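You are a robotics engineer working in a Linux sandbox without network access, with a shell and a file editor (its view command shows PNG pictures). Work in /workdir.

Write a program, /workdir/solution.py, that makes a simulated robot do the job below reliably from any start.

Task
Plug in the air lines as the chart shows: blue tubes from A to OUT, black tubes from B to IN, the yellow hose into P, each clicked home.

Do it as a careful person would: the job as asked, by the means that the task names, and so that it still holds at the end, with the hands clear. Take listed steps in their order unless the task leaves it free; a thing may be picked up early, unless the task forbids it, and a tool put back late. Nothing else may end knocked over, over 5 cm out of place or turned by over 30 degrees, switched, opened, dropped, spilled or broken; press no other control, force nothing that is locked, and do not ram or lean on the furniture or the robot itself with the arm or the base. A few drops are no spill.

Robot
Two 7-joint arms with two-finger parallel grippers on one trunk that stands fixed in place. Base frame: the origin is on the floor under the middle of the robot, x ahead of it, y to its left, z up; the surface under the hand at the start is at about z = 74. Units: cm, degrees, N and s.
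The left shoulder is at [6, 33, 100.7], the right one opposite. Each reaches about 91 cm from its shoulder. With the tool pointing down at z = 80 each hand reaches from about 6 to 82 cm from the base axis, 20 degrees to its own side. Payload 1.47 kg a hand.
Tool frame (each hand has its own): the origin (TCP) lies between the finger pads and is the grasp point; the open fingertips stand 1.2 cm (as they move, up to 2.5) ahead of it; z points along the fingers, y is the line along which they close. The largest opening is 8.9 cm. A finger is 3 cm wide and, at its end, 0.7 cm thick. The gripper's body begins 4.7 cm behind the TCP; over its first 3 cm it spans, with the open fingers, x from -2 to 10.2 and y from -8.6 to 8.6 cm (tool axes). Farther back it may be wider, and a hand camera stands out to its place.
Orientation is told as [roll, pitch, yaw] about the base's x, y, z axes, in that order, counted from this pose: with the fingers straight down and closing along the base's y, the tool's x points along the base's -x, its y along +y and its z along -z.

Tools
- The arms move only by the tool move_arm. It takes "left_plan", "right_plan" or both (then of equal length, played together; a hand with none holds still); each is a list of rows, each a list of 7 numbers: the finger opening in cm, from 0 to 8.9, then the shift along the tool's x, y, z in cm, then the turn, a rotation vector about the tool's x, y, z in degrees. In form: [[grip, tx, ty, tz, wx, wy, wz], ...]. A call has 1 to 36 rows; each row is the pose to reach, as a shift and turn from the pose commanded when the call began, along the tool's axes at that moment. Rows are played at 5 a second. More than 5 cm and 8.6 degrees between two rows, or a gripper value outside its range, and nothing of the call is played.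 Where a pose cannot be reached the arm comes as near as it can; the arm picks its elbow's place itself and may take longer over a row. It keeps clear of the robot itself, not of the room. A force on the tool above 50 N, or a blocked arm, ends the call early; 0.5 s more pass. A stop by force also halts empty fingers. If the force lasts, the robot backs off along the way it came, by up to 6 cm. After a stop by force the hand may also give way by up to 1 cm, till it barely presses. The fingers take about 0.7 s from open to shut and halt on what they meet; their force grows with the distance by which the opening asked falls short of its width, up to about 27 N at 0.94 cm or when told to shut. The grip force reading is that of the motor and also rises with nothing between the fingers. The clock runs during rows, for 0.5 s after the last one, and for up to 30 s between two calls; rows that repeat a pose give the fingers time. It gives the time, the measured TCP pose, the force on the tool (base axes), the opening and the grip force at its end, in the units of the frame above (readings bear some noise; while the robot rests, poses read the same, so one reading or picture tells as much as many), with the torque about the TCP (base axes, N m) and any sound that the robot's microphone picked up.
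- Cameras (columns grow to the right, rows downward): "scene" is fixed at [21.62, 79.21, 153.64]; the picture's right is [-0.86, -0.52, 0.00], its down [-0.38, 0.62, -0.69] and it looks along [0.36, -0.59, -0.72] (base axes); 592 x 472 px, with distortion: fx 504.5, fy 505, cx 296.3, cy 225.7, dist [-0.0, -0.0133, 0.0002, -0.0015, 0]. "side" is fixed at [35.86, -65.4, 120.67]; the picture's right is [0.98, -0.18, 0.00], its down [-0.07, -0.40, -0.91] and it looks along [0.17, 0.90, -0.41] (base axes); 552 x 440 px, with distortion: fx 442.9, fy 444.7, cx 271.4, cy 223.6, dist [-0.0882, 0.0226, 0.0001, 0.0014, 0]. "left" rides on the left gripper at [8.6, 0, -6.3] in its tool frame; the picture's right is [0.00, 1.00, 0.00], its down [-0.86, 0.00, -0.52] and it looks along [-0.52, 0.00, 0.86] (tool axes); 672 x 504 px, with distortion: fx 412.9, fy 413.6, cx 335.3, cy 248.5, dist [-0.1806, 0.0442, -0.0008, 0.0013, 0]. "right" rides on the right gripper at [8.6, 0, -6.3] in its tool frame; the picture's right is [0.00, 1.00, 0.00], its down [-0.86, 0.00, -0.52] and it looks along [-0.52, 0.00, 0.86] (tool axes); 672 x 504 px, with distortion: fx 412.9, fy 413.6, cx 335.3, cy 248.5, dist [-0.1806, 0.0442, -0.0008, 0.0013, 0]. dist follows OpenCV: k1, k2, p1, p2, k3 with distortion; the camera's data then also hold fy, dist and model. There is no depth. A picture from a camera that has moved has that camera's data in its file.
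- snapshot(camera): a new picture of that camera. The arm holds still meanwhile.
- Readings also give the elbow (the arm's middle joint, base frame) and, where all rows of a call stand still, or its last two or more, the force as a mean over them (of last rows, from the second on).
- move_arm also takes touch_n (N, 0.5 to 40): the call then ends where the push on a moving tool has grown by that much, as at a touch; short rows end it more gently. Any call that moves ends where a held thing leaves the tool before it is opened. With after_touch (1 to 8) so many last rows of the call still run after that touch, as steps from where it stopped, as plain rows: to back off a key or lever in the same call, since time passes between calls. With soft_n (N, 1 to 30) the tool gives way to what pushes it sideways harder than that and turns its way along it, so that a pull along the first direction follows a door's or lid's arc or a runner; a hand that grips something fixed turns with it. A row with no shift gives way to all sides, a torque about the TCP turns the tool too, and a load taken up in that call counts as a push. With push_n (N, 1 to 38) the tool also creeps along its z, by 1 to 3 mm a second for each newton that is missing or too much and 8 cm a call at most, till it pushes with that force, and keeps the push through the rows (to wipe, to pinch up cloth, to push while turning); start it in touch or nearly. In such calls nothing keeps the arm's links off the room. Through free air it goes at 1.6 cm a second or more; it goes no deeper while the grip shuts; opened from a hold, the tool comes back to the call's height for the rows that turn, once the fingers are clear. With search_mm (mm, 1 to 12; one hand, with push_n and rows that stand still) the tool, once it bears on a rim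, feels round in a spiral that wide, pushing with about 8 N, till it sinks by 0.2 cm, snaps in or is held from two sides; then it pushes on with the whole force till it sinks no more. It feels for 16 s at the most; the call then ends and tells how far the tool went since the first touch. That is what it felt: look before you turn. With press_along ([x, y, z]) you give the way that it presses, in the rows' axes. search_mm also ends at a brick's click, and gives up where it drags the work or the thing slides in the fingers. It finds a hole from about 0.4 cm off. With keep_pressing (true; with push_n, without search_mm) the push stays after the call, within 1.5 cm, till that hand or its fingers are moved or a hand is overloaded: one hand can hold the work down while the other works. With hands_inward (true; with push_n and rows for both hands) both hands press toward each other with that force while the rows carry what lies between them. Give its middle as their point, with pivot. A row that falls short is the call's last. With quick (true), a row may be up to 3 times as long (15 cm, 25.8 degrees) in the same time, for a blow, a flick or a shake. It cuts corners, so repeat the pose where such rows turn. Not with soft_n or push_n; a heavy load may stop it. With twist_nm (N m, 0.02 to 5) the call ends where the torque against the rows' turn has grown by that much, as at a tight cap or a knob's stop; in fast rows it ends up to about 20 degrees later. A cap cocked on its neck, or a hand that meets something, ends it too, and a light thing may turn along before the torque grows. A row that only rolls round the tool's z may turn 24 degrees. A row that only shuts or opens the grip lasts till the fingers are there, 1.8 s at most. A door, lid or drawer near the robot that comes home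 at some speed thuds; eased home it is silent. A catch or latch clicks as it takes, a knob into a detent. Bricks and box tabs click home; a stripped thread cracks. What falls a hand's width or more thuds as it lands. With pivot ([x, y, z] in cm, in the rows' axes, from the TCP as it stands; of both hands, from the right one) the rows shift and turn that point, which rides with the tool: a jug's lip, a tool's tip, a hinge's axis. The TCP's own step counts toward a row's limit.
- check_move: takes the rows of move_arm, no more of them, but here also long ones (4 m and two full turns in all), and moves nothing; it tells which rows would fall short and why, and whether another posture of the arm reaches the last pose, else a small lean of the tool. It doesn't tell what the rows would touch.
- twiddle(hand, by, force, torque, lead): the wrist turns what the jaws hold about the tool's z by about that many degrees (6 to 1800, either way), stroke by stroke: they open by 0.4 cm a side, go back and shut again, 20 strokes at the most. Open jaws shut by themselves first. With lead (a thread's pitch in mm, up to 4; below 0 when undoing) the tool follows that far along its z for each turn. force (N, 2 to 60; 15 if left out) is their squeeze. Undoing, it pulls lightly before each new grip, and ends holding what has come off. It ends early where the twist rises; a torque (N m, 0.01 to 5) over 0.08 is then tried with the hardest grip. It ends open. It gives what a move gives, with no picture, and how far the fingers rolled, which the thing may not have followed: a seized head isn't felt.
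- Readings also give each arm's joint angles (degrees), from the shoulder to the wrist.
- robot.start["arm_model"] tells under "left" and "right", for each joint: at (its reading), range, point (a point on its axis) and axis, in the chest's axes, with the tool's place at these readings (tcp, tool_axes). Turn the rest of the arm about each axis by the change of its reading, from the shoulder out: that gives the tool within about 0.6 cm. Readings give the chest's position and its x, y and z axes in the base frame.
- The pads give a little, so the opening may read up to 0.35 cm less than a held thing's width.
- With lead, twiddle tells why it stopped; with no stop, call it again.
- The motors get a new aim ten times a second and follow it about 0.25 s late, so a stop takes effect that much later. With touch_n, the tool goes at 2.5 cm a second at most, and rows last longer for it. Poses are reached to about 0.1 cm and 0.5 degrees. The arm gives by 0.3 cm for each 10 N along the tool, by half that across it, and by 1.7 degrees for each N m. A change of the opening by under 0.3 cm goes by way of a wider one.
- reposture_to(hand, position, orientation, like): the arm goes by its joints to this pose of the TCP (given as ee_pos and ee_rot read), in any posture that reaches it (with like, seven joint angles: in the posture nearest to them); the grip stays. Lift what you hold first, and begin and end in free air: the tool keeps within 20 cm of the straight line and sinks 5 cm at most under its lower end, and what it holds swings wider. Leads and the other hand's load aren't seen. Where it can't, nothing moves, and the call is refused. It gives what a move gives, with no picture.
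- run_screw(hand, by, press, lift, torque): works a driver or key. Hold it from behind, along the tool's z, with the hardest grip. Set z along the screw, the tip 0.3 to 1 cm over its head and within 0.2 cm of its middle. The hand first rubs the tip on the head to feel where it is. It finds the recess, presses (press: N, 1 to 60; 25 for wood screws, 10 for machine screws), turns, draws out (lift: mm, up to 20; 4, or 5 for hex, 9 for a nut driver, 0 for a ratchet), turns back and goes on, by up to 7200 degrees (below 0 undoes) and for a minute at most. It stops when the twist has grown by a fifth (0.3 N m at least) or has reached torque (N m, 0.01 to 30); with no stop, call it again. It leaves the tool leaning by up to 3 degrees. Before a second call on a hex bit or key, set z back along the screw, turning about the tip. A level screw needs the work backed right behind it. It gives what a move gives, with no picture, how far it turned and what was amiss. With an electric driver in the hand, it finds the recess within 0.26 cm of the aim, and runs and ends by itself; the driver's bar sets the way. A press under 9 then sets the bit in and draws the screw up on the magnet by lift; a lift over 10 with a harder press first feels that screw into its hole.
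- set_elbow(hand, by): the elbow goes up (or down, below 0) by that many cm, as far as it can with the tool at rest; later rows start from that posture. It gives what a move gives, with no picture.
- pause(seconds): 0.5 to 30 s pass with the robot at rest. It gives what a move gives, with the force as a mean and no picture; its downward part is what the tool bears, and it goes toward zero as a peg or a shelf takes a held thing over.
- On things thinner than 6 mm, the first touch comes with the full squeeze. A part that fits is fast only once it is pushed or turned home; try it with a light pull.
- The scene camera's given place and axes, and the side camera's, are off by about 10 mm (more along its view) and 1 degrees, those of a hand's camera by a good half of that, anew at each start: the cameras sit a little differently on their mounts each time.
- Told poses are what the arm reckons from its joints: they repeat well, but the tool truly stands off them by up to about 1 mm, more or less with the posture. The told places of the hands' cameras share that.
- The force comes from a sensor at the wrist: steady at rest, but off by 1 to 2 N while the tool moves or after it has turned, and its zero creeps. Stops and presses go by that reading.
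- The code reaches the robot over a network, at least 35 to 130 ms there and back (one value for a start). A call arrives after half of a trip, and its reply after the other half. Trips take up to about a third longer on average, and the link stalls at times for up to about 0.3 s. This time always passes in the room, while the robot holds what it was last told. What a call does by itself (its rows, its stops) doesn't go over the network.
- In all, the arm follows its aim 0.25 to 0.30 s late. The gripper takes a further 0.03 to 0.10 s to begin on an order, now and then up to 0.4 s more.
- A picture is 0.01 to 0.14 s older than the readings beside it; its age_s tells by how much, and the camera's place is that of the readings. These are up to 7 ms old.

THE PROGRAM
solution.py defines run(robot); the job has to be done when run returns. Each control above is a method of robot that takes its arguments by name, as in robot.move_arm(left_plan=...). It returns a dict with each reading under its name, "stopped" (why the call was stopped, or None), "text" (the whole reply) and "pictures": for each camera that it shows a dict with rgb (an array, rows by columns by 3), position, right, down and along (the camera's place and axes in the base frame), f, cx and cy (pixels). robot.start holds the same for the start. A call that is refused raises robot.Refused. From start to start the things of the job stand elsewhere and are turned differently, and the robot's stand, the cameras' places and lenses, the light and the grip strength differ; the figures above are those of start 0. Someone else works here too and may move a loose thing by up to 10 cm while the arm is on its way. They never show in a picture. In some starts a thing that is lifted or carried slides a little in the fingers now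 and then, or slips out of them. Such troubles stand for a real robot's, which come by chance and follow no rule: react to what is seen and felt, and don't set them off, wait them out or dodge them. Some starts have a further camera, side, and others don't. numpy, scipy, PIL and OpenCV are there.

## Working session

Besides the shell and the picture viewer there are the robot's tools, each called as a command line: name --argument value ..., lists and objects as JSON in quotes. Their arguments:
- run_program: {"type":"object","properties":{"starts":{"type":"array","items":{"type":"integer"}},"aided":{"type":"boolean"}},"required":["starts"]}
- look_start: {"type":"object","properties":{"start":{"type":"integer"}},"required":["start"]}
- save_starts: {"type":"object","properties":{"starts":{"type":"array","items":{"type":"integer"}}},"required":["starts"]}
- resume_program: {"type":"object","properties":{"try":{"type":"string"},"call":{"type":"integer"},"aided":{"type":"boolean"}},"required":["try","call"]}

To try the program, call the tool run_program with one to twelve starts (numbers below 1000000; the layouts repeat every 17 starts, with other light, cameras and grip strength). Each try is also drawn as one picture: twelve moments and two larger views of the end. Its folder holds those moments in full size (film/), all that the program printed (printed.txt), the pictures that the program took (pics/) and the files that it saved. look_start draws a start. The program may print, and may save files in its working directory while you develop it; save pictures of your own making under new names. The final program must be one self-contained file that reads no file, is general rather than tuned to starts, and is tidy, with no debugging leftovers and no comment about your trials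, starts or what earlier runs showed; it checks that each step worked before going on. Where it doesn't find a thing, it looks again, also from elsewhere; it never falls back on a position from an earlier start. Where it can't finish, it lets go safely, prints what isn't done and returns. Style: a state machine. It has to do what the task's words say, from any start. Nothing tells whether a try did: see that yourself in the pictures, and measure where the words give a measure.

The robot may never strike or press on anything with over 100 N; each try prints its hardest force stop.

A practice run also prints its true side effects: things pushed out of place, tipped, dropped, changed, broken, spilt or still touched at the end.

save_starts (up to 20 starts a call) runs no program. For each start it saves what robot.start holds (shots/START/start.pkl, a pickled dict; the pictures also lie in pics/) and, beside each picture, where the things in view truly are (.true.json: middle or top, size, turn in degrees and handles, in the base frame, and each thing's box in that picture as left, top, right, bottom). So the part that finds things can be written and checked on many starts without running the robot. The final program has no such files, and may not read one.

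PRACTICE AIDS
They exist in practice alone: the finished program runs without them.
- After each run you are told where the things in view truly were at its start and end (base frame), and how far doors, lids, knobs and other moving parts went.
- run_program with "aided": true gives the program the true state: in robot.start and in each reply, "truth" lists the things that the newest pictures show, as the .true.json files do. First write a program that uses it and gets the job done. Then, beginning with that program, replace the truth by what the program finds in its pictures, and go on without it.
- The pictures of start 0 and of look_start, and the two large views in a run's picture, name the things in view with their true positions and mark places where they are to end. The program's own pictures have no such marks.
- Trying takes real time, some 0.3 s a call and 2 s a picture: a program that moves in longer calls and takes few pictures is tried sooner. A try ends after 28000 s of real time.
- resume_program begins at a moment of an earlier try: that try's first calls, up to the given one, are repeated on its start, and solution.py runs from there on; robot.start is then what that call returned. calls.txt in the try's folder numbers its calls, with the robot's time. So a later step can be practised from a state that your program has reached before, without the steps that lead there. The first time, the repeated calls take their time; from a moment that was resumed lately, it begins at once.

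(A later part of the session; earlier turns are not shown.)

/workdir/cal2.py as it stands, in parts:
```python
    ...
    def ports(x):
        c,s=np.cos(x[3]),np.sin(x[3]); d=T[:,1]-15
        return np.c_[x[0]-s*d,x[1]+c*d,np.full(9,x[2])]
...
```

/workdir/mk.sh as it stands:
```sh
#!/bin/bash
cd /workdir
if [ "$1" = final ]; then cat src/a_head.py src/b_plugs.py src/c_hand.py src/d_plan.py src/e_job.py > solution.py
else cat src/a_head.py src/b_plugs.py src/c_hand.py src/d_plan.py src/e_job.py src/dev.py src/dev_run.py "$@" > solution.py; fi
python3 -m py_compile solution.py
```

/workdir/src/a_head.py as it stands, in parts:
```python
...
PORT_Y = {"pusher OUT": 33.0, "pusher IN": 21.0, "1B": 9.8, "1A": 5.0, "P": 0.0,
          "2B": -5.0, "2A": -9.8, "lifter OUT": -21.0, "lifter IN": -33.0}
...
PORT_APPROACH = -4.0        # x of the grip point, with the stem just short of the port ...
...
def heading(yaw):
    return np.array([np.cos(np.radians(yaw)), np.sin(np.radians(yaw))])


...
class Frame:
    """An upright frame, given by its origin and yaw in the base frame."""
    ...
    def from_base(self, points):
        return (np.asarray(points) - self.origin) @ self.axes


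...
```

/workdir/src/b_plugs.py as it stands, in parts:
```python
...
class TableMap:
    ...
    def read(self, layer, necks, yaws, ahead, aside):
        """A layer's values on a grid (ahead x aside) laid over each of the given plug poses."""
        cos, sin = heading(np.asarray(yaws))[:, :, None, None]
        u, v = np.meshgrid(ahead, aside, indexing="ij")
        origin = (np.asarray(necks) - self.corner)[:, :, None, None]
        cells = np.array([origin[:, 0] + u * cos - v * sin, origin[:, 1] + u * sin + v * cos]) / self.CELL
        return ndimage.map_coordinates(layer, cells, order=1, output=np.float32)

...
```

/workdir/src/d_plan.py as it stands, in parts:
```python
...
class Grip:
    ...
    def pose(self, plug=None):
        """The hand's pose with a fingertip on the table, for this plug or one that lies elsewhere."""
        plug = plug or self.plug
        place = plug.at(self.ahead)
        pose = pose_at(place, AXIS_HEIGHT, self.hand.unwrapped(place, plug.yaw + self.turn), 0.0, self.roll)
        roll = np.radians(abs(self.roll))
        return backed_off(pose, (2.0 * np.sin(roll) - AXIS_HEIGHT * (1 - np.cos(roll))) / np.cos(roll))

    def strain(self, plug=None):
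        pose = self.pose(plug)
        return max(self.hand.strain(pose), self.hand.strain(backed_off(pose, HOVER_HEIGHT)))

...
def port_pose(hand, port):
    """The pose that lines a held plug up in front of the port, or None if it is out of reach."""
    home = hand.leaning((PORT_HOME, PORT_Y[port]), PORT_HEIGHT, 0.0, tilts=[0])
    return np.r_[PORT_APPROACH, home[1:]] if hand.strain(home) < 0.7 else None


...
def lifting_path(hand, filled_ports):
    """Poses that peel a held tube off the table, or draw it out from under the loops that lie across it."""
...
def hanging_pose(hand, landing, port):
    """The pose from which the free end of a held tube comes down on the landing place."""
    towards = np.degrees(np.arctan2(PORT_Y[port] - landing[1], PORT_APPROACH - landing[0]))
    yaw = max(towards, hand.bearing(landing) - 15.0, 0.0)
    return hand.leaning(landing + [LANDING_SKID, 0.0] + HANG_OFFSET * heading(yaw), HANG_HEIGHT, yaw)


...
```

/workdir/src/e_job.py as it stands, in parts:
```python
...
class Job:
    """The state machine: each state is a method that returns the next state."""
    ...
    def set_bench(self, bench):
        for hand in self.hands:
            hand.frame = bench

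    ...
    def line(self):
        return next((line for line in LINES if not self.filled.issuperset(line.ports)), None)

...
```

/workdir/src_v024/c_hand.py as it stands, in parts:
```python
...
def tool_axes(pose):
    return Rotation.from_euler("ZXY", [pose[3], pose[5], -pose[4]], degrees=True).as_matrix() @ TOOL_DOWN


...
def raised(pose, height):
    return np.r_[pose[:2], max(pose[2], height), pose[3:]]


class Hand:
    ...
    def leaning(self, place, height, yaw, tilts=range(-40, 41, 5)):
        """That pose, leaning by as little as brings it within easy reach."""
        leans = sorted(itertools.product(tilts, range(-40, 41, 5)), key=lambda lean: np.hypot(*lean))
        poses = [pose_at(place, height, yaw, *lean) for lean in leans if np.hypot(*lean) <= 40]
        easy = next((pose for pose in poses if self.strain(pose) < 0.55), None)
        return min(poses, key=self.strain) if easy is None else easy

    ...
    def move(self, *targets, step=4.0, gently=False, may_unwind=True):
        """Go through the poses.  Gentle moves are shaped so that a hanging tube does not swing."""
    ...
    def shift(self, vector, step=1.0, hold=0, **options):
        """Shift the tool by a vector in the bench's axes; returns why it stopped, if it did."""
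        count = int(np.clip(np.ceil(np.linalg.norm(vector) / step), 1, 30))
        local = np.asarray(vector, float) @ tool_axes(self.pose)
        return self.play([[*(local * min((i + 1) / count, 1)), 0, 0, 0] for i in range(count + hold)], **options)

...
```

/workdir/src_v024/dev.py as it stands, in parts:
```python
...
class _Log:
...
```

```bash
cd /workdir && cat src/t_ins.py; python3 sh.py 025_start63 125 175 -m | cut -c1-210; grep -n '^bench' runs/025_start63/dev.txt; sed -n '140,152p' runs/025_start63/calls.txt | cut -c1-150
```

```text
CASES={382.0:('right','lifter IN',(59.95,10.02,74.06),0.11,-0.06),279.7:('right','lifter OUT',(64.88,9.94,74.09),-0.12,-0.08),277.7:('left','1A',(59.95,9.96,74.13),0.0,-0.03)}
def run(robot):
    log=_Log(robot); job=Job(log)
    side,port,o,yaw,depth=CASES[min(CASES,key=lambda t:abs(t-robot.start['time_s']))]
    job.set_bench(Frame(o,yaw)); hand=job.hand=getattr(job,side); hand.opening=0.0; hand.carrying=True
    goal=backed_off(port_pose(hand,port),depth)
    print('pose',hand.pose.round(2),'goal',goal.round(2))
    hand.shift((goal - hand.pose)[:3] * [0, 1.5, 1.5], step=0.2)
    print('pose',hand.pose.round(2),hand.force.round(1))
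    hand.push(hold=10)
    print(hand.clicked,hand.reply['stopped']); print('pose',hand.pose.round(2),hand.force.round(1))
    print(job.holds(0.0),hand.force.round(1),hand.pose.round(2))
    hand.picture()
  #125 t=241.0 l n=0 [37.69, 50.67, 106.88] [-0.1, -0.1, 90.3] F [0.0, 0.0, 0.0] w 8.86 0.0 q [-27, -23, -1, 122, -1, 80, -118]
seen [('black', [-16.9, -2.4], -94, 0.8), ('blue', [-12.8, -16.7], -104, 0.76), ('black', [-6.7, -2.3], -90, 0.76), ('yellow', [-27.1, -26.9], 74, 0.74), ('blue', [-2.7, 26.3], 81, 0.72), ('black', [-9.3, 42.0]
== CHOOSE  # 126
grip left ('blue', [-12.8, -16.7], -104, 0.76) 1.05 0.0 0.0 room 1.1 strain 0.0 -> 1A depth -0.06
== PICK  # 126
  #127 t=248.5 l n=26 [42.4, -0.8, 89.09] [0.0, 0.0, -103.4] F [-0.1, 0.1, 0.1] w 2.84 0.0 q [-67, -40, 98, 115, 44, 66, 89]
  #129 t=250.2 l n=5 [42.17, -0.73, 79.06] [0.1, -0.1, -103.6] F [0.3, 0.1, 0.1] w 2.84 0.0 q [-75, -47, 112, 119, 55, 56, 83]
  #130 t=251.4 l n=3 [42.26, -0.81, 77.52] [0.1, -0.1, -103.5] F [0.0, 0.0, 0.5] w 2.84 0.1 q [-76, -48, 114, 119, 57, 54, 82]
  #131 t=253.3 l n=7 [42.2, -0.84, 76.53] [0.1, -0.1, -103.6] F [-0.3, -0.4, -0.2] w 2.84 0.5 q [-77, -49, 115, 118, 58, 53, 81] the force on the tool changed by as much as was asked{'stopped in row 7 (left han
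  #132 t=254.9 l n=3 [42.19, -0.84, 76.54] [0.1, 0.0, -103.6] F [-0.36, -0.08, 0.27] w 1.4 28.0 q [-77, -49, 115, 118, 58, 54, 81]
grip left ('blue', [-12.8, -16.7], -104, 0.76) 1.05 0.0 0.0 room 1.1 strain 0.0 -> 1A depth -0.02
== LAY_OUT  # 132
  #133 t=260.6 l n=23 [40.81, 3.0, 124.81] [4.9, 0.0, -103.3] F [0.0, 0.1, -0.8] w 1.37 27.9 q [-72, -24, 84, 64, 26, 111, 99]
  #134 t=266.3 l n=25 [40.56, 30.24, 124.73] [-0.5, 18.9, 119.2] F [0.0, -0.5, -0.2] w 1.4 28.0 q [-19, -24, 7, 97, 21, 100, -68]
  #135 t=270.9 l n=20 [40.48, 50.8, 124.67] [-29.6, -4.3, 19.4] F [0.9, 2.0, -1.4] w 1.4 27.8 q [47, -29, -63, 83, 4, 104, -175]
  #136 t=278.6 l n=35 [49.43, 19.9, 85.96] [0.0, -0.1, 0.3] F [1.3, 2.0, -1.5] w 1.37 28.0 q [66, 8, -50, 129, 9, 45, -170]
landing [-26.5  31.8]
== INSERT  # 137
  #138 t=279.8 l n=3 [50.38, 19.91, 81.62] [-0.1, -0.2, -0.2] F [1.7, 1.5, -1.3] w 1.37 27.9 q [55, 16, -39, 129, 15, 40, -175]
  #139 t=281.0 l n=3 [50.78, 20.09, 81.57] [0.0, -0.2, -0.2] F [1.39, 1.67, -1.33] w 1.37 28.0 q [54, 16, -39, 128, 16, 40, -176]
  #140 t=284.7 l n=3 [52.89, 20.0, 81.55] [0.2, 2.7, -0.2] F [-5.73, 1.55, -0.21] w 1.37 28.1 q [45, 20, -31, 121, 15, 45, -176] it sank and bears again, or is held from two sides{'the left tool went since the 
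  #141 t=285.9 l n=3 [52.87, 20.01, 81.53] [0.1, 2.3, -0.3] F [7.04, 0.73, -4.75] w 1.37 28.0 q [45, 20, -31, 121, 15, 45, -176]
  #142 t=286.8 l n=1 [52.87, 20.01, 81.54] [0.1, 2.4, -0.3] F [3.6, 1.3, -2.3] w 1.37 27.7 q [45, 20, -31, 121, 15, 45, -176]
  #143 t=288.1 l n=3 [52.84, 20.0, 81.52] [0.1, 2.4, -0.3] F [1.54, 1.66, -1.42] w 2.84 0.0 q [45, 20, -31, 121, 15, 45, -176]
  #144 t=290.0 l n=6 [48.32, 20.01, 92.48] [0.1, 2.4, -0.3] F [1.1, 2.0, -1.2] w 2.84 0.1 q [49, -1, -32, 124, 0, 58, -163]
== SURVEY  # 144
  #145 t=293.6 l n=15 [28.31, 44.31, 99.82] [-0.2, -0.2, 90.0] F [0.1, 0.0, -0.5] w 8.89 0.0 q [8, -53, -25, 149, -20, 82, -94]
  #147 t=297.6 l n=16 [29.55, -6.97, 110.99] [-0.2, 0.4, 0.1] F [1.2, 1.4, -1.2] w 8.89 0.1 q [52, -2, 7, 96, 1, 86, -121]
  #149 t=300.2 l n=9 [29.4, 21.06, 110.8] [0.1, 0.0, 0.1] F [1.3, 1.3, -1.0] w 8.89 0.0 q [42, -42, -9, 128, -6, 93, -145]
  #151 t=303.9 l n=15 [37.93, 50.53, 106.82] [0.0, 0.0, 90.0] F [0.2, -0.2, 0.1] w 8.89 0.1 q [11, -27, -31, 122, -14, 82, -105]
  #152 t=305.5 l n=0 [37.93, 50.49, 106.77] [-0.1, 0.0, 89.9] F [-0.2, 0.0, -0.4] w 8.89 0.1 q [-27, -22, -2, 122, -1, 80, -118]
seen [('black', [-16.9, -2.4], -93, 0.82), ('yellow', [-27.1, -27.0], 74, 0.75), ('black', [-10.8, 30.8], 87, 0.75), ('blue', [-34.3, 30.5], 122, 0.72), ('black', [-9.8, -13.4], -86, 0.68), ('black', [-14.5, 41
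== CHOOSE  # 153
grip left ('black', [-10.8, 30.8], 87, 0.75) 1.05 0 0 room 1.07 strain 0.0 -> ('black', [-9.4, 42.0], 90, 0.75) depth -0.02
== PICK  # 153
  #154 t=309.3 l n=7 [44.0, 44.94, 89.1] [0.0, 0.2, 87.3] F [0.3, 0.3, 0.1] w 2.77 0.1 q [-21, -8, 3, 139, 1, 49, -111]
  #156 t=310.9 l n=5 [43.99, 44.92, 79.07] [0.1, -0.2, 86.8] F [0.5, 0.6, -0.3] w 2.77 0.1 q [-20, 6, 3, 144, -1, 30, -110]
  #157 t=312.1 l n=3 [44.05, 44.92, 77.57] [0.1, -0.2, 86.8] F [0.2, 0.3, -0.2] w 2.77 0.0 q [-20, 8, 3, 144, -2, 28, -109]
  #158 t=314.1 l n=7 [44.07, 44.88, 76.51] [0.1, -0.2, 86.8] F [0.0, 0.4, 0.5] w 2.77 0.0 q [-20, 10, 3, 144, -2, 26, -109] the force on the tool changed by as much as was asked{'stopped in row 7 (left hand)': 
  #159 t=315.4 l n=3 [44.08, 44.89, 76.53] [0.1, -0.2, 86.8] F [0.19, 0.02, 0.52] w 1.4 27.4 q [-20, 10, 3, 144, -2, 26, -109]
grip left ('black', [-10.8, 30.8], 87, 0.75) 1.05 0 0 room 1.07 strain 0.0 -> ('black', [-9.4, 42.0], 90, 0.75) depth -0.03
== PUT_DOWN  # 159
  #160 t=317.9 l n=9 [45.44, 56.05, 77.49] [0.0, 0.2, 90.1] F [0.0, 0.0, -0.7] w 1.4 27.8 q [-28, 17, -2, 131, 1, 32, -121]
  #161 t=319.4 l n=5 [45.39, 56.08, 76.56] [0.1, 0.2, 90.1] F [0.3, 0.1, 0.3] w 1.4 27.5 q [-29, 18, -2, 132, 1, 30, -121] the force on the tool changed by as much as was asked{'stopped in row 5 (left hand)': "
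  #162 t=320.8 l n=3 [45.39, 56.08, 76.56] [0.1, 0.2, 90.1] F [0.11, 0.15, 0.09] w 4.97 0.0 q [-29, 18, -2, 132, 1, 30, -121]
  #163 t=322.6 l n=6 [45.37, 56.08, 89.08] [0.0, 0.1, 90.1] F [-0.3, 0.2, -0.2] w 4.97 0.1 q [-28, 3, -2, 127, 0, 50, -120]
== SURVEY  # 163
  #164 t=324.9 l n=8 [28.36, 44.41, 99.75] [-0.1, 0.1, 90.1] F [-0.1, -0.1, -0.2] w 8.86 0.1 q [-27, -46, 0, 150, 0, 77, -117]
  #166 t=328.8 l n=16 [29.53, -7.04, 110.84] [-0.1, -0.1, 0.3] F [1.5, 1.6, -0.6] w 8.89 0.0 q [7, -4, 51, 96, 3, 86, -122]
  #167 t=330.7 l n=0 [29.53, -7.08, 110.86] [0.0, 0.0, 0.2] F [1.0, 1.7, -0.7] w 8.86 0.0 q [53, -2, 6, 96, 0, 86, -120]
  #169 t=333.5 l n=10 [29.4, 21.03, 110.69] [-0.1, 0.0, 0.2] F [1.4, 1.0, -0.9] w 8.89 0.1 q [48, -43, -13, 128, -9, 93, -141]
  #171 t=337.3 l n=15 [37.8, 50.61, 106.83] [-0.2, 0.1, 89.9] F [0.1, -0.1, 0.3] w 8.86 0.1 q [17, -29, -35, 122, -16, 83, -103]
  #172 t=339.0 l n=0 [37.85, 50.62, 106.77] [-0.2, -0.2, 89.9] F [0.1, -0.3, 0.1] w 8.86 0.1 q [-27, -23, -1, 123, -1, 80, -118]
seen [('black', [-16.9, -2.5], -94, 0.81), ('black', [-10.1, -2.5], -88, 0.78), ('yellow', [-27.2, -26.9], 75, 0.75), ('blue', [-34.3, 30.5], 122, 0.7), ('black', [-9.6, 41.9], 90, 0.7), ('black', [-14.7, 41.8]
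== CHOOSE  # 173
grip left ('blue', [-34.3, 30.5], 122, 0.7) 1.05 0.0 0.0 room 1.15 strain 0.0 -> pusher OUT depth -0.03
== PICK  # 173
  #174 t=342.8 l n=8 [20.88, 44.63, 89.16] [0.4, 0.3, 121.5] F [-0.3, -0.9, 0.5] w 2.84 0.1 q [-38, -61, -1, 173, 0, 69, -96]
24:bench [54.84 15.01 74.06] 0.02 [array([ 0.49, -0.09,  0.27,  0.33,  0.11, -0.15]), array([0.46, 0.17, 0.17, 0.02, 0.97, 0.5 ])]
140 284.7 s move_arm
141 285.9 s move_arm
142 286.8 s move_arm
143 288.1 s move_arm
144 290.0 s move_arm
145 293.6 s move_arm
146 293.6 s snapshot
147 297.6 s move_arm
148 297.6 s snapshot
149 300.2 s move_arm
150 300.2 s snapshot
151 303.9 s move_arm
152 305.5 s reposture_to
```

```bash
cd /workdir && cat > src/t_swing.py <<'EOF'

def run(robot):
    import time
    log=_Log(robot); job=Job(log)
    job.set_bench(Frame((54.84,15.01,74.06),0.02)); hand=job.hand=job.left; hand.opening=0.0; hand.carrying=True
    job.filled={"2A","lifter OUT"}
    def watch(tag,n=8):
        print(tag,'hand',hand.pose.round(1))
        for i in range(n):
            r=robot.snapshot(camera='scene')
            P=[(hand.frame.from_base(t['centre']).round(1).tolist(),t['tilt']) for t in r.get('truth',[]) if t['name']=='blue air plug']
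            print('   ',r.get('time_s'),[p for p in P if p[0][0]<-3 and p[0][2]<30])
            time.sleep(0.13)
    hand.move(*lifting_path(hand, job.filled), step=3.0, gently=True)
    watch('lifted')
    above=hanging_pose(hand,np.array([-26.5,31.8]),'1A')
    hand.move(above, step=3.0, gently=True)
    watch('above')
    robot.pause(seconds=5); watch('+5')
    robot.pause(seconds=10); watch('+15')
EOF
./mk.sh src/t_swing.py
```

```text
(no output)
```

resume_program --try "025_start63" --call 132 --aided true

```text
start 63: the program ran to its end; ended at 293 s after 37 calls; force stops 0; side effects: air blue tube1a is still touched; picture: runs/026_start63/film.png
truly, at the start (base frame, cm): blue air tube middle [29.0, 13.2, 74.4]; blue air plug middle [33.2, -8.7, 74.7], turned -169.0 degrees; blue air plug middle [24.8, 35.2, 74.7], turned 11.0 degrees; black air tube middle [39.3, 29.3, 74.4]; black air plug middle [37.5, 7.0, 74.7], turned 176.0 degrees; black air plug middle [40.7, 51.6, 74.7], turned -4.0 degrees; blue air tube middle [47.9, 19.6, 74.4]; blue air plug middle [42.1, -1.9, 74.7], turned 167.0 degrees; blue air plug middle [52.3, 41.4, 74.7], turned -9.0 degrees; black air tube middle [46.5, 28.1, 74.5]; black air plug middle [49.9, 6.2, 74.8], turned -166.0 degrees; black air plug middle [45.9, 50.5, 74.7], turned -3.0 degrees; yellow air hose middle [41.7, -21.6, 74.8]; yellow air plug middle [52.2, -14.2, 74.8], turned -97.0 degrees
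truly, at the end (base frame, cm): blue air tube middle [42.3, 0.7, 77.8]; blue air plug middle [53.7, -6.0, 79.8], turned -89.0 degrees; blue air plug middle [53.8, 5.2, 79.8], turned -91.0 degrees; black air tube middle [39.6, 34.7, 74.4]; black air plug middle [38.1, 12.4, 74.7], turned 177.0 degrees; black air plug middle [40.4, 57.0, 74.7], turned 0.0 degrees; blue air tube middle [33.3, 46.5, 106.0]; blue air plug middle [41.9, 50.2, 123.1], turned -77.0 degrees; blue air plug middle [31.8, 45.9, 83.8], turned 109.0 degrees; black air tube middle [44.6, 25.6, 74.4]; black air plug middle [46.3, 3.3, 74.7], turned -175.0 degrees; black air plug middle [44.6, 48.0, 74.7], turned -4.0 degrees; yellow air hose middle [35.8, -28.3, 74.8]; yellow air plug middle [27.8, -11.9, 74.8], turned -16.0 degrees; white bottle middle [51.7, -85.5, 85.0], turned -61.0 degrees; white bottle middle [51.4, -90.7, 85.0], turned -90.0 degrees
lifted hand [-1.390e+01 -1.210e+01  4.900e+01  2.568e+02 -1.000e-01  5.000e+00]
    None [([-12.2, -4.6, 9.6], 6)]
    None [([-12.2, -6.7, 9.6], 9)]
    None [([-11.8, -5.6, 9.6], 7)]
    None [([-11.4, -2.4, 9.8], 2)]
    None [([-11.1, 1.2, 10.4], 5)]
    None [([-11.3, 2.5, 10.7], 7)]
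    None [([-11.8, 0.1, 10.2], 2)]
    None [([-12.2, -3.4, 9.7], 4)]
above hand [-13.9  34.9  49.   16.6   5.  -29.8]
    None [([-22.5, 32.1, 9.6], 4)]
    None [([-22.7, 31.9, 9.6], 3)]
    None [([-23.2, 30.9, 9.7], 1)]
    None [([-23.3, 30.3, 9.7], 1)]
    None [([-23.2, 30.2, 9.7], 1)]
    None [([-23.0, 30.6, 9.7], 2)]
    None [([-22.9, 30.8, 9.7], 2)]
    None [([-22.9, 30.9, 9.7], 2)]
+5 hand [-13.9  34.9  49.   16.6   5.  -29.8]
    None [([-23.0, 30.9, 9.7], 2)]
    None [([-23.0, 30.9, 9.7], 2)]
    None [([-23.0, 30.9, 9.7], 2)]
    None [([-23.0, 30.9, 9.7], 2)]
    None [([-23.0, 30.9, 9.7], 2)]
    None [([-23.0, 30.9, 9.7], 2)]
    None [([-23.0, 30.9, 9.7], 2)]
    None [([-23.0, 30.9, 9.7], 2)]
+15 hand [-13.9  34.9  49.   16.6   5.  -29.8]
    None [([-23.0, 30.9, 9.7], 2)]
    None [([-23.0, 30.9, 9.7], 2)]
    None [([-23.0, 30.9, 9.7], 2)]
    None [([-23.0, 30.9, 9.7], 2)]
    None [([-23.0, 30.9, 9.7], 2)]
    None [([-23.0, 30.9, 9.7], 2)]
    None [([-23.0, 30.9, 9.7], 2)]
    None [([-23.0, 30.9, 9.7], 2)]
```

```bash
cd /workdir && cat > mkcase.py <<'EOF'
# python3 mkcase.py RUN PORT -> call number, time, bench
import sys,re,glob
for arg in sys.argv[1:]:
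    run,port=arg.split(':')
    L=open(f'runs/{run}/dev.txt').read().split('\n')
    for i,l in enumerate(L):
        if l.startswith('bench'): b=[float(v) for v in l.split('[')[1].split(']')[0].split()]; yaw=float(l.split(']')[1].split()[0])
        if l.startswith('== LAY_OUT') and f'-> {port} ' in L[i-1]:
            m=re.match(r'\s+#(\d+) t=([\d.]+)',L[i-2]); print(f"{m.group(2)}:({b},{yaw},{l.split(' ',2)[2]},'{port}'),  # {run} {m.group(1)}")
EOF
python3 mkcase.py 025_start63:1A 025_start44:1A 025_start30:1B 025_start63:1B 024_start27:1A 025_start63:2A | tee /tmp/cases.txt
cat > src/t_land.py <<EOF

CASES={
$(cat /tmp/cases.txt)
}
EOF
cat >> src/t_land.py <<'EOF'
VARIANTS={
 'V0':((0.0, 40.0), (0.35, 29.0), (0.75, 17.0)),
 'V1':((0.0, 43.0), (0.3, 38.0), (0.6, 30.0), (0.9, 20.0)),
 'V2':((0.0, 42.0), (0.3, 36.0), (0.7, 25.0)),
 'V3':((0.0, 43.0), (0.4, 38.0), (0.8, 30.0), (1.0, 21.0)),
}
def run(robot):
    log=_Log(robot); job=Job(log)
    o,yaw,filled,port=CASES[min(CASES,key=lambda t:abs(t-robot.start['time_s']))]
    job.set_bench(Frame(o,yaw)); hand=job.hand=job.left; hand.opening=0.0; hand.carrying=True
    job.filled=set(filled); colour=job.line.colour
    hand.move(*lifting_path(hand, job.filled), step=3.0, gently=True)
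    goal=port_pose(hand,port); side=np.sign(PORT_Y[job.line.ports[1]]-PORT_Y[port])
    known=None
    for distance,angle in ((35,50),(35,65)):
        landing=np.array([PORT_APPROACH,PORT_Y[port]])+distance*heading(180-side*angle)
        for name,path in VARIANTS.items():
            above=hanging_pose(hand,landing,port)
            hand.move(above,step=3.0,gently=True); hand.shift([0,0,0],hold=6)
            poses=[hand.leaning(above[:2] + share * (goal[:2] - above[:2]), height, above[3] * (1 - share)) for share, height in path]
            hand.move(*poses,raised(goal, 10.0) - [1.5, 0, 0, 0, 0, 0], step=2.2, gently=True)
            hand.move(goal - [0.5, 0, 0, 0, 0, 0], step=1.5)
            r=robot.snapshot(camera='scene')
            P=[(hand.frame.from_base(t['centre']),int((t['yaw']+270)%360-180)) for t in r.get('truth',[]) if t['name']==colour+' air plug']
            P=sorted([p for p in P if p[0][2]<4],key=lambda p:np.linalg.norm(p[0][:2]-landing))
            print(name,'plan',landing.round(1),'strain',round(hand.strain(above),2),'got',[(p[0].round(1).tolist(),p[1]) for p in P[:1]],'d',P and (P[0][0][:2]-landing).round(0))
            hand.move(raised(goal, 10.0) - [1.5, 0, 0, 0, 0, 0],*poses[::-1],above,step=3.0,gently=True)
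EOF
./mk.sh src/t_land.py
```

```text
254.9:([54.84, 15.01, 74.06],0.02,['2A', 'lifter OUT'],'1A'),  # 025_start63 132
258.5:([59.99, 25.06, 74.01],0.11,['2A', 'lifter OUT'],'1A'),  # 025_start44 132
424.9:([64.97, 4.96, 74.08],-0.04,['1A', '2A', '2B', 'lifter IN', 'lifter OUT', 'pusher OUT'],'1B'),  # 025_start30 207
486.2:([54.84, 15.01, 74.06],0.02,['1A', '2A', '2B', 'lifter IN', 'lifter OUT', 'pusher OUT'],'1B'),  # 025_start63 248
261.4:([59.99, 24.91, 74.04],-0.12,['2A', 'lifter OUT'],'1A'),  # 024_start27 140
152.9:([54.84, 15.01, 74.06],0.02,[],'2A'),  # 025_start63 84
```

resume_program --try "025_start63" --call 132 --aided true

```text
start 63: the program ran to its end; ended at 424 s after 51 calls; force stops 0; side effects: air blue tube1a is still touched; picture: runs/027_start63/film.png
truly, at the start (base frame, cm): blue air tube middle [29.0, 13.2, 74.4]; blue air plug middle [33.2, -8.7, 74.7], turned -169.0 degrees; blue air plug middle [24.8, 35.2, 74.7], turned 11.0 degrees; black air tube middle [39.3, 29.3, 74.4]; black air plug middle [37.5, 7.0, 74.7], turned 176.0 degrees; black air plug middle [40.7, 51.6, 74.7], turned -4.0 degrees; blue air tube middle [47.9, 19.6, 74.4]; blue air plug middle [42.1, -1.9, 74.7], turned 167.0 degrees; blue air plug middle [52.3, 41.4, 74.7], turned -9.0 degrees; black air tube middle [46.5, 28.1, 74.5]; black air plug middle [49.9, 6.2, 74.8], turned -166.0 degrees; black air plug middle [45.9, 50.5, 74.7], turned -3.0 degrees; yellow air hose middle [41.7, -21.6, 74.8]; yellow air plug middle [52.2, -14.2, 74.8], turned -97.0 degrees
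truly, at the end (base frame, cm): blue air tube middle [42.3, 0.7, 77.8]; blue air plug middle [53.7, -6.0, 79.8], turned -89.0 degrees; blue air plug middle [53.8, 5.2, 79.8], turned -91.0 degrees; black air tube middle [39.6, 34.7, 74.4]; black air plug middle [38.1, 12.4, 74.7], turned 177.0 degrees; black air plug middle [40.4, 57.0, 74.7], turned -1.0 degrees; blue air tube middle [43.7, 51.0, 103.8]; blue air plug middle [49.3, 55.1, 123.7], turned -94.0 degrees; blue air plug middle [42.2, 51.3, 81.5], turned 118.0 degrees; black air tube middle [44.6, 25.6, 74.4]; black air plug middle [46.3, 3.3, 74.7], turned -175.0 degrees; black air plug middle [44.6, 48.0, 74.7], turned -4.0 degrees; yellow air hose middle [35.8, -28.3, 74.8]; yellow air plug middle [27.8, -11.9, 74.8], turned -16.0 degrees; white bottle middle [51.7, -85.5, 85.0], turned -61.0 degrees; white bottle middle [51.4, -90.7, 85.0], turned -90.0 degrees
V0 plan [-26.5  31.8] strain 0.54 got [([-28.2, 35.2, 0.6], 98)] d [-2.  3.]
V1 plan [-26.5  31.8] strain 0.54 got [([-25.2, 35.0, 0.6], 87)] d [1. 3.]
V2 plan [-26.5  31.8] strain 0.54 got [([-23.2, 34.9, 0.6], 79)] d [3. 3.]
V3 plan [-26.5  31.8] strain 0.54 got [([-26.7, 34.1, 0.6], 88)] d [-0.  2.]
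V0 plan [-18.8  36.7] strain 0.59 got [([-13.0, 33.2, 0.6], 51)] d [ 6. -4.]
V1 plan [-18.8  36.7] strain 0.59 got [([-12.7, 32.2, 0.7], 49)] d [ 6. -5.]
V2 plan [-18.8  36.7] strain 0.59 got [([-12.7, 32.6, 0.7], 51)] d [ 6. -4.]
V3 plan [-18.8  36.7] strain 0.59 got [([-12.5, 32.9, 0.7], 52)] d [ 6. -4.]
```

```bash
cd /workdir && python3 - <<'EOF'
import re
s=open('src/t_land.py').read()
s=s[:s.index('VARIANTS=')]
s+='''VARIANTS={
 'V0':((0.0, 40.0), (0.35, 29.0), (0.75, 17.0)),
 'V1':((0.0, 43.0), (0.3, 38.0), (0.6, 30.0), (0.9, 20.0)),
 'V3':((0.0, 43.0), (0.4, 38.0), (0.8, 30.0), (1.0, 21.0)),
}
def run(robot):
    log=_Log(robot); job=Job(log)
    o,yaw,filled,port=CASES[min(CASES,key=lambda t:abs(t-robot.start['time_s']))]
    job.set_bench(Frame(o,yaw)); hand=job.hand=job.left; hand.opening=0.0; hand.carrying=True
    job.filled=set(filled); colour=job.line.colour
    hand.move(*lifting_path(hand, job.filled), step=3.0, gently=True)
    goal=port_pose(hand,port); side=np.sign(PORT_Y[job.line.ports[1]]-PORT_Y[port])
    def plugs():
        r=robot.snapshot(camera='scene')
        return [(hand.frame.from_base(t['centre']),int((t['yaw']+270)%360-180),t['tilt']) for t in r.get('truth',[]) if t['name']==colour+' air plug']
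    for distance,angle in ((35,50),(35,55),(32,50),(35,60)):
        landing=np.array([PORT_APPROACH,PORT_Y[port]])+distance*heading(180-side*angle)
        for name,path in VARIANTS.items():
            above=hanging_pose(hand,landing,port)
            hand.move(above,step=3.0,gently=True)
            H=[p[0] for p in plugs() if 4<p[0][2]<20 and p[0][0]<-6]
            poses=[hand.leaning(above[:2] + share * (goal[:2] - above[:2]), height, above[3] * (1 - share)) for share, height in path]
            hand.move(*poses,raised(goal, 10.0) - [1.5, 0, 0, 0, 0, 0], step=2.2, gently=True)
            hand.move(goal - [0.5, 0, 0, 0, 0, 0], step=1.5)
            P=sorted([p for p in plugs() if p[0][2]<4],key=lambda p:np.linalg.norm(p[0][:2]-landing))
            print('L',port,name,'above',above.round(1).tolist(),'axis',tool_axes(above)[:,0].round(2).tolist(),'off',H and (H[0]-above[:3]).round(1).tolist(),'got',[(p[0].round(1).tolist(),p[1]) for p in P[:1]],'from hang',P and H and (P[0][0]-H[0])[:2].round(0).tolist())
            hand.move(raised(goal, 10.0) - [1.5, 0, 0, 0, 0, 0],*poses[::-1],above,step=3.0,gently=True)
'''
open('src/t_land.py','w').write(s)
EOF
./mk.sh src/t_land.py
```

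```text
(no output)
```

resume_program --try "025_start44" --call 132 --aided true

```text
start 44: the program ran to its end; ended at 471 s after 73 calls; force stops 0; side effects: air blue tube1b is still touched; picture: runs/028_start44/film.png
truly, at the start (base frame, cm): blue air tube middle [41.5, 24.3, 74.4]; blue air plug middle [42.5, 2.2, 74.7], turned 177.0 degrees; blue air plug middle [39.6, 46.5, 74.7], turned 2.0 degrees; black air tube middle [42.1, 31.9, 74.6]; black air plug middle [36.6, 10.6, 74.7], turned 157.0 degrees; black air plug middle [42.0, 54.0, 74.7], turned 8.0 degrees; blue air tube middle [52.5, 26.1, 74.4]; blue air plug middle [48.9, 4.1, 74.7], turned 171.0 degrees; blue air plug middle [55.0, 48.4, 74.7], turned -4.0 degrees; black air tube middle [56.8, 43.1, 74.4]; black air plug middle [58.8, 20.9, 74.7], turned -175.0 degrees; black air plug middle [54.7, 65.4, 74.7], turned 5.0 degrees; yellow air hose middle [44.6, -12.9, 74.8]; yellow air plug middle [52.0, -3.5, 74.8], turned -89.0 degrees; air line chart middle [82.3, 18.5, 91.6], turned -92.0 degrees
truly, at the end (base frame, cm): blue air tube middle [47.4, 10.6, 77.4]; blue air plug middle [58.9, 15.2, 79.8], turned -90.0 degrees; blue air plug middle [58.8, 4.0, 79.8], turned -90.0 degrees; black air tube middle [37.4, 44.7, 74.5]; black air plug middle [37.1, 22.4, 74.7], turned 4.0 degrees; black air plug middle [40.6, 66.7, 74.7], turned 168.0 degrees; blue air tube middle [47.0, 60.3, 102.8]; blue air plug middle [45.7, 60.0, 80.5], turned 126.0 degrees; blue air plug middle [50.6, 65.2, 123.6], turned -89.0 degrees; black air tube middle [56.5, 43.2, 74.4]; black air plug middle [58.7, 20.9, 74.7], turned -175.0 degrees; black air plug middle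 [54.7, 65.5, 74.7], turned 3.0 degrees; yellow air hose middle [40.3, -17.9, 74.8]; yellow air plug middle [32.8, -2.1, 74.8], turned -24.0 degrees; white bottle middle [56.7, -75.5, 85.0], turned -61.0 degrees; white bottle middle [56.4, -80.7, 85.0], turned -90.0 degrees
L 1A V0 above [-14.6, 36.6, 49.0, 25.9, 25.0, -30.0] axis [-0.72, -0.59, -0.37] off [-5.0, -1.2, -41.1] got [([-26.9, 33.1, 0.7], 93)] from hang [-7.0, -2.0]
L 1A V1 above [-14.6, 36.6, 49.0, 25.9, 25.0, -30.0] axis [-0.72, -0.59, -0.37] off [-9.6, -3.3, -40.9] got [([-22.5, 32.9, 0.7], 76)] from hang [2.0, -0.0]
L 1A V3 above [-14.6, 36.6, 49.0, 25.9, 25.0, -30.0] axis [-0.72, -0.59, -0.37] off [-5.5, -6.3, -41.6] got [([-21.8, 32.1, 0.7], 72)] from hang [-2.0, 2.0]
L 1A V0 above [-12.2, 38.4, 49.0, 25.6, 25.0, -30.0] axis [-0.73, -0.58, -0.37] off [-6.0, -5.3, -41.7] got [([-20.6, 34.1, 0.7], 72)] from hang [-2.0, 1.0]
L 1A V1 above [-12.2, 38.4, 49.0, 25.6, 25.0, -30.0] axis [-0.73, -0.58, -0.37] off [-3.7, -8.9, -41.6] got [([-19.8, 32.9, 0.7], 67)] from hang [-4.0, 3.0]
L 1A V3 above [-12.2, 38.4, 49.0, 25.6, 25.0, -30.0] axis [-0.73, -0.58, -0.37] off [-5.0, -7.1, -41.9] got [([-15.6, 30.6, 0.7], 61)] from hang [1.0, -1.0]
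L 1A V0 above [-12.3, 33.5, 49.0, 21.1, 25.0, -30.0] axis [-0.77, -0.52, -0.37] off [-5.1, -5.9, -42.1] got [([-16.8, 26.5, 0.8], 51)] from hang [1.0, -1.0]
L 1A V1 above [-12.3, 33.5, 49.0, 21.1, 25.0, -30.0] axis [-0.77, -0.52, -0.37] off [-5.3, -8.0, -42.2] got [([-16.6, 25.8, 0.7], 56)] from hang [1.0, 0.0]
L 1A V3 above [-12.3, 33.5, 49.0, 21.1, 25.0, -30.0] axis [-0.77, -0.52, -0.37] off [-4.1, -7.4, -42.3] got [([-18.7, 32.2, 0.7], 68)] from hang [-2.0, 6.0]
L 1A V0 above [-9.5, 40.0, 49.0, 25.0, 25.0, -30.0] axis [-0.73, -0.57, -0.37] off [-5.5, -1.6, -42.4] got [([-15.8, 36.9, 0.7], 69)] from hang [-1.0, -1.0]
L 1A V1 above [-9.5, 40.0, 49.0, 25.0, 25.0, -30.0] axis [-0.73, -0.57, -0.37] off [-1.0, -11.2, -42.0] got [([-12.7, 33.1, 0.7], 53)] from hang [-2.0, 4.0]
L 1A V3 above [-9.5, 40.0, 49.0, 25.0, 25.0, -30.0] axis [-0.73, -0.57, -0.37] off [-2.9, -8.0, -42.5] got [([-12.9, 32.4, 0.7], 51)] from hang [-0.0, 0.0]
```

resume_program --try "025_start63" --call 248 --aided true

```text
start 63: the program ran to its end; ended at 722 s after 76 calls; force stops 0; side effects: air black tube0b is still touched; picture: runs/029_start63/film.png
truly, at the start (base frame, cm): blue air tube middle [29.0, 13.2, 74.4]; blue air plug middle [33.2, -8.7, 74.7], turned -169.0 degrees; blue air plug middle [24.8, 35.2, 74.7], turned 11.0 degrees; black air tube middle [39.3, 29.3, 74.4]; black air plug middle [37.5, 7.0, 74.7], turned 176.0 degrees; black air plug middle [40.7, 51.6, 74.7], turned -4.0 degrees; blue air tube middle [47.9, 19.6, 74.4]; blue air plug middle [42.1, -1.9, 74.7], turned 167.0 degrees; blue air plug middle [52.3, 41.4, 74.7], turned -9.0 degrees; black air tube middle [46.5, 28.1, 74.5]; black air plug middle [49.9, 6.2, 74.8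], turned -166.0 degrees; black air plug middle [45.9, 50.5, 74.7], turned -3.0 degrees; yellow air hose middle [41.7, -21.6, 74.8]; yellow air plug middle [52.2, -14.2, 74.8], turned -97.0 degrees
truly, at the end (base frame, cm): blue air tube middle [42.4, 0.6, 77.4]; blue air plug middle [53.7, -6.0, 79.8], turned -89.0 degrees; blue air plug middle [53.8, 5.2, 79.8], turned -91.0 degrees; black air tube middle [40.2, 55.6, 103.9]; black air plug middle [38.3, 56.2, 81.7], turned 113.0 degrees; blue air tube middle [35.4, 29.3, 76.0]; blue air plug middle [53.9, 20.0, 79.8], turned -90.0 degrees; blue air plug middle [20.8, 45.7, 74.7], turned 33.0 degrees; black air tube middle [44.2, -4.5, 78.6]; black air plug middle [53.8, -18.0, 79.8], turned -91.0 degrees; black air plug middle [53.8, 10.0, 79.8], turned -90.0 degrees; yellow air hose middle [35.8, -28.3, 74.8]; yellow air plug middle [27.8, -11.9, 74.8], turned -16.0 degrees; white bottle middle [51.7, -85.5, 85.0], turned -61.0 degrees; white bottle middle [51.4, -90.7, 85.0], turned -90.0 degrees
L 1B V0 above [-14.5, 41.2, 49.0, 24.8, 15.0, -30.0] axis [-0.82, -0.52, -0.22] off [-7.7, -1.5, -40.5] got [([-22.4, 35.5, 0.6], 67)] from hang [-0.0, -4.0]
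L 1B V1 above [-14.5, 41.2, 49.0, 24.8, 15.0, -30.0] axis [-0.82, -0.52, -0.22] off [-7.5, -5.3, -40.4] got [([-23.1, 34.5, 0.6], 69)] from hang [-1.0, -1.0]
L 1B V3 above [-14.5, 41.2, 49.0, 24.8, 15.0, -30.0] axis [-0.82, -0.52, -0.22] off [-8.7, -4.1, -40.8] got [([-21.8, 34.6, 0.6], 64)] from hang [1.0, -3.0]
L 1B V0 above [-12.1, 43.0, 49.0, 24.6, 15.0, -35.0] axis [-0.82, -0.54, -0.21] off [-8.3, -3.8, -40.8] got [([-19.9, 37.9, 0.6], 66)] from hang [0.0, -1.0]
L 1B V1 above [-12.1, 43.0, 49.0, 24.6, 15.0, -35.0] axis [-0.82, -0.54, -0.21] off [-5.9, -5.5, -41.1] got [([-18.8, 35.7, 0.6], 57)] from hang [-1.0, -2.0]
L 1B V3 above [-12.1, 43.0, 49.0, 24.6, 15.0, -35.0] axis [-0.82, -0.54, -0.21] off [-6.8, -5.9, -41.0] got [([-18.5, 37.5, 0.6], 61)] from hang [0.0, 0.0]
L 1B V0 above [-12.2, 37.9, 49.0, 18.9, 5.0, -35.0] axis [-0.93, -0.37, -0.07] off [-9.8, -2.8, -40.4] got [([-22.2, 34.9, 0.6], 65)] from hang [-0.0, -0.0]
L 1B V1 above [-12.2, 37.9, 49.0, 18.9, 5.0, -35.0] axis [-0.93, -0.37, -0.07] off [-8.3, -6.4, -40.4] got [([-21.4, 34.5, 0.6], 66)] from hang [-1.0, 3.0]
L 1B V3 above [-12.2, 37.9, 49.0, 18.9, 5.0, -35.0] axis [-0.93, -0.37, -0.07] off [-9.9, -2.8, -40.4] got [([-21.7, 34.9, 0.6], 64)] from hang [0.0, -0.0]
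L 1B V0 above [-9.4, 44.6, 49.0, 24.0, 15.0, -35.0] axis [-0.82, -0.53, -0.21] off [-5.5, -5.5, -41.5] got [([-18.5, 42.1, 0.6], 75)] from hang [-4.0, 3.0]
L 1B V1 above [-9.4, 44.6, 49.0, 24.0, 15.0, -35.0] axis [-0.82, -0.53, -0.21] off [-3.8, -7.4, -41.4] got [([-16.2, 38.1, 0.6], 57)] from hang [-3.0, 1.0]
L 1B V3 above [-9.4, 44.6, 49.0, 24.0, 15.0, -35.0] axis [-0.82, -0.53, -0.21] off [-5.3, -7.0, -41.4] got [([-15.4, 38.2, 0.6], 57)] from hang [-1.0, 1.0]
```

resume_program --try "025_start30" --call 207 --aided true

```text
start 30: the program ran to its end; ended at 634 s after 73 calls; force stops 0; side effects: air black tube1b is still touched; picture: runs/030_start30/film.png
truly, at the start (base frame, cm): blue air tube middle [43.4, 21.8, 74.4]; blue air plug middle [38.9, -0.1, 74.7], turned 168.0 degrees; blue air plug middle [48.0, 43.6, 74.7], turned -12.0 degrees; black air tube middle [44.2, 2.8, 74.4]; black air plug middle [40.3, -19.3, 74.7], turned 170.0 degrees; black air plug middle [47.8, 24.8, 74.7], turned -10.0 degrees; blue air tube middle [53.4, 17.0, 74.4]; blue air plug middle [53.3, -5.3, 74.7], turned -180.0 degrees; blue air plug middle [53.1, 39.4, 74.7], turned 0.0 degrees; black air tube middle [61.2, 23.7, 74.4]; black air plug middle [59.1, 1.4, 74.7], turned 174.0 degrees; black air plug middle [63.4, 45.9, 74.7], turned -6.0 degrees; yellow air hose middle [50.6, -32.6, 74.8]; yellow air plug middle [59.6, -22.8, 74.8], turned -83.0 degrees
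truly, at the end (base frame, cm): blue air tube middle [54.3, 24.5, 78.3]; blue air plug middle [63.8, 10.0, 79.8], turned -91.0 degrees; blue air plug middle [63.9, 37.9, 79.8], turned -89.0 degrees; black air tube middle [54.3, -13.8, 78.7]; black air plug middle [63.8, -28.0, 79.8], turned -90.0 degrees; black air plug middle [63.8, 0.0, 79.8], turned -90.0 degrees; blue air tube middle [52.5, -10.9, 77.4]; blue air plug middle [63.8, -16.1, 79.8], turned -89.0 degrees; blue air plug middle [63.8, -4.8, 79.8], turned -90.0 degrees; black air tube middle [50.1, 42.0, 104.8]; black air plug middle [49.7, 40.0, 82.6], turned 103.0 degrees; black air plug middle [57.4, 45.7, 123.6], turned -102.0 degrees; yellow air hose middle [45.3, -34.2, 74.8]; yellow air plug middle [36.7, -15.1, 74.8], turned -8.0 degrees
L 1B V0 above [-13.5, 36.6, 49.0, 0.0, 15.0, -35.0] axis [-0.97, -0.15, -0.21] off [-9.3, -7.9, -39.2] got [([-24.3, 38.4, 0.6], 83)] from hang [-2.0, 10.0]
L 1B V1 above [-13.5, 36.6, 49.0, 0.0, 15.0, -35.0] axis [-0.97, -0.15, -0.21] off [-9.9, -5.0, -39.6] got [([-24.7, 38.6, 0.6], 86)] from hang [-1.0, 7.0]
L 1B V3 above [-13.5, 36.6, 49.0, 0.0, 15.0, -35.0] axis [-0.97, -0.15, -0.21] off [-11.3, 0.6, -39.4] got [([-26.4, 38.2, 0.6], 90)] from hang [-2.0, 1.0]
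L 1B V0 above [-11.1, 38.8, 49.0, 1.7, 25.0, -30.0] axis [-0.9, -0.24, -0.37] off [-7.2, -2.8, -40.7] got [([-24.1, 40.9, 0.6], 88)] from hang [-6.0, 5.0]
L 1B V1 above [-11.1, 38.8, 49.0, 1.7, 25.0, -30.0] axis [-0.9, -0.24, -0.37] off [-9.7, -3.5, -40.4] got [([-21.1, 38.8, 0.6], 74)] from hang [-0.0, 3.0]
L 1B V3 above [-11.1, 38.8, 49.0, 1.7, 25.0, -30.0] axis [-0.9, -0.24, -0.37] off [-9.3, 0.0, -40.4] got [([-23.0, 38.4, 0.6], 79)] from hang [-3.0, -0.0]
L 1B V0 above [-11.6, 34.3, 49.0, 0.0, 15.0, -35.0] axis [-0.97, -0.15, -0.21] off [-10.5, -0.9, -39.6] got [([-26.2, 39.9, 0.6], 91)] from hang [-4.0, 6.0]
L 1B V1 above [-11.6, 34.3, 49.0, 0.0, 15.0, -35.0] axis [-0.97, -0.15, -0.21] off [-8.1, -5.0, -39.7] got [([-25.8, 38.7, 0.6], 90)] from hang [-6.0, 9.0]
L 1B V3 above [-11.6, 34.3, 49.0, 0.0, 15.0, -35.0] axis [-0.97, -0.15, -0.21] off [-12.0, 0.6, -39.3] got [([-24.9, 38.8, 0.6], 87)] from hang [-1.0, 4.0]
L 1B V0 above [-8.5, 40.7, 49.0, 2.9, 25.0, -30.0] axis [-0.89, -0.26, -0.37] off [-5.3, -5.4, -40.7] got [([-21.7, 39.4, 0.6], 77)] from hang [-8.0, 4.0]
L 1B V1 above [-8.5, 40.7, 49.0, 2.9, 25.0, -30.0] axis [-0.89, -0.26, -0.37] off [-11.7, -0.4, -40.1] got [([-17.3, 38.6, 0.6], 63)] from hang [3.0, -2.0]
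L 1B V3 above [-8.5, 40.7, 49.0, 2.9, 25.0, -30.0] axis [-0.89, -0.26, -0.37] off [-8.6, -1.2, -40.7] got [([-19.8, 38.8, 0.6], 70)] from hang [-3.0, -1.0]
```

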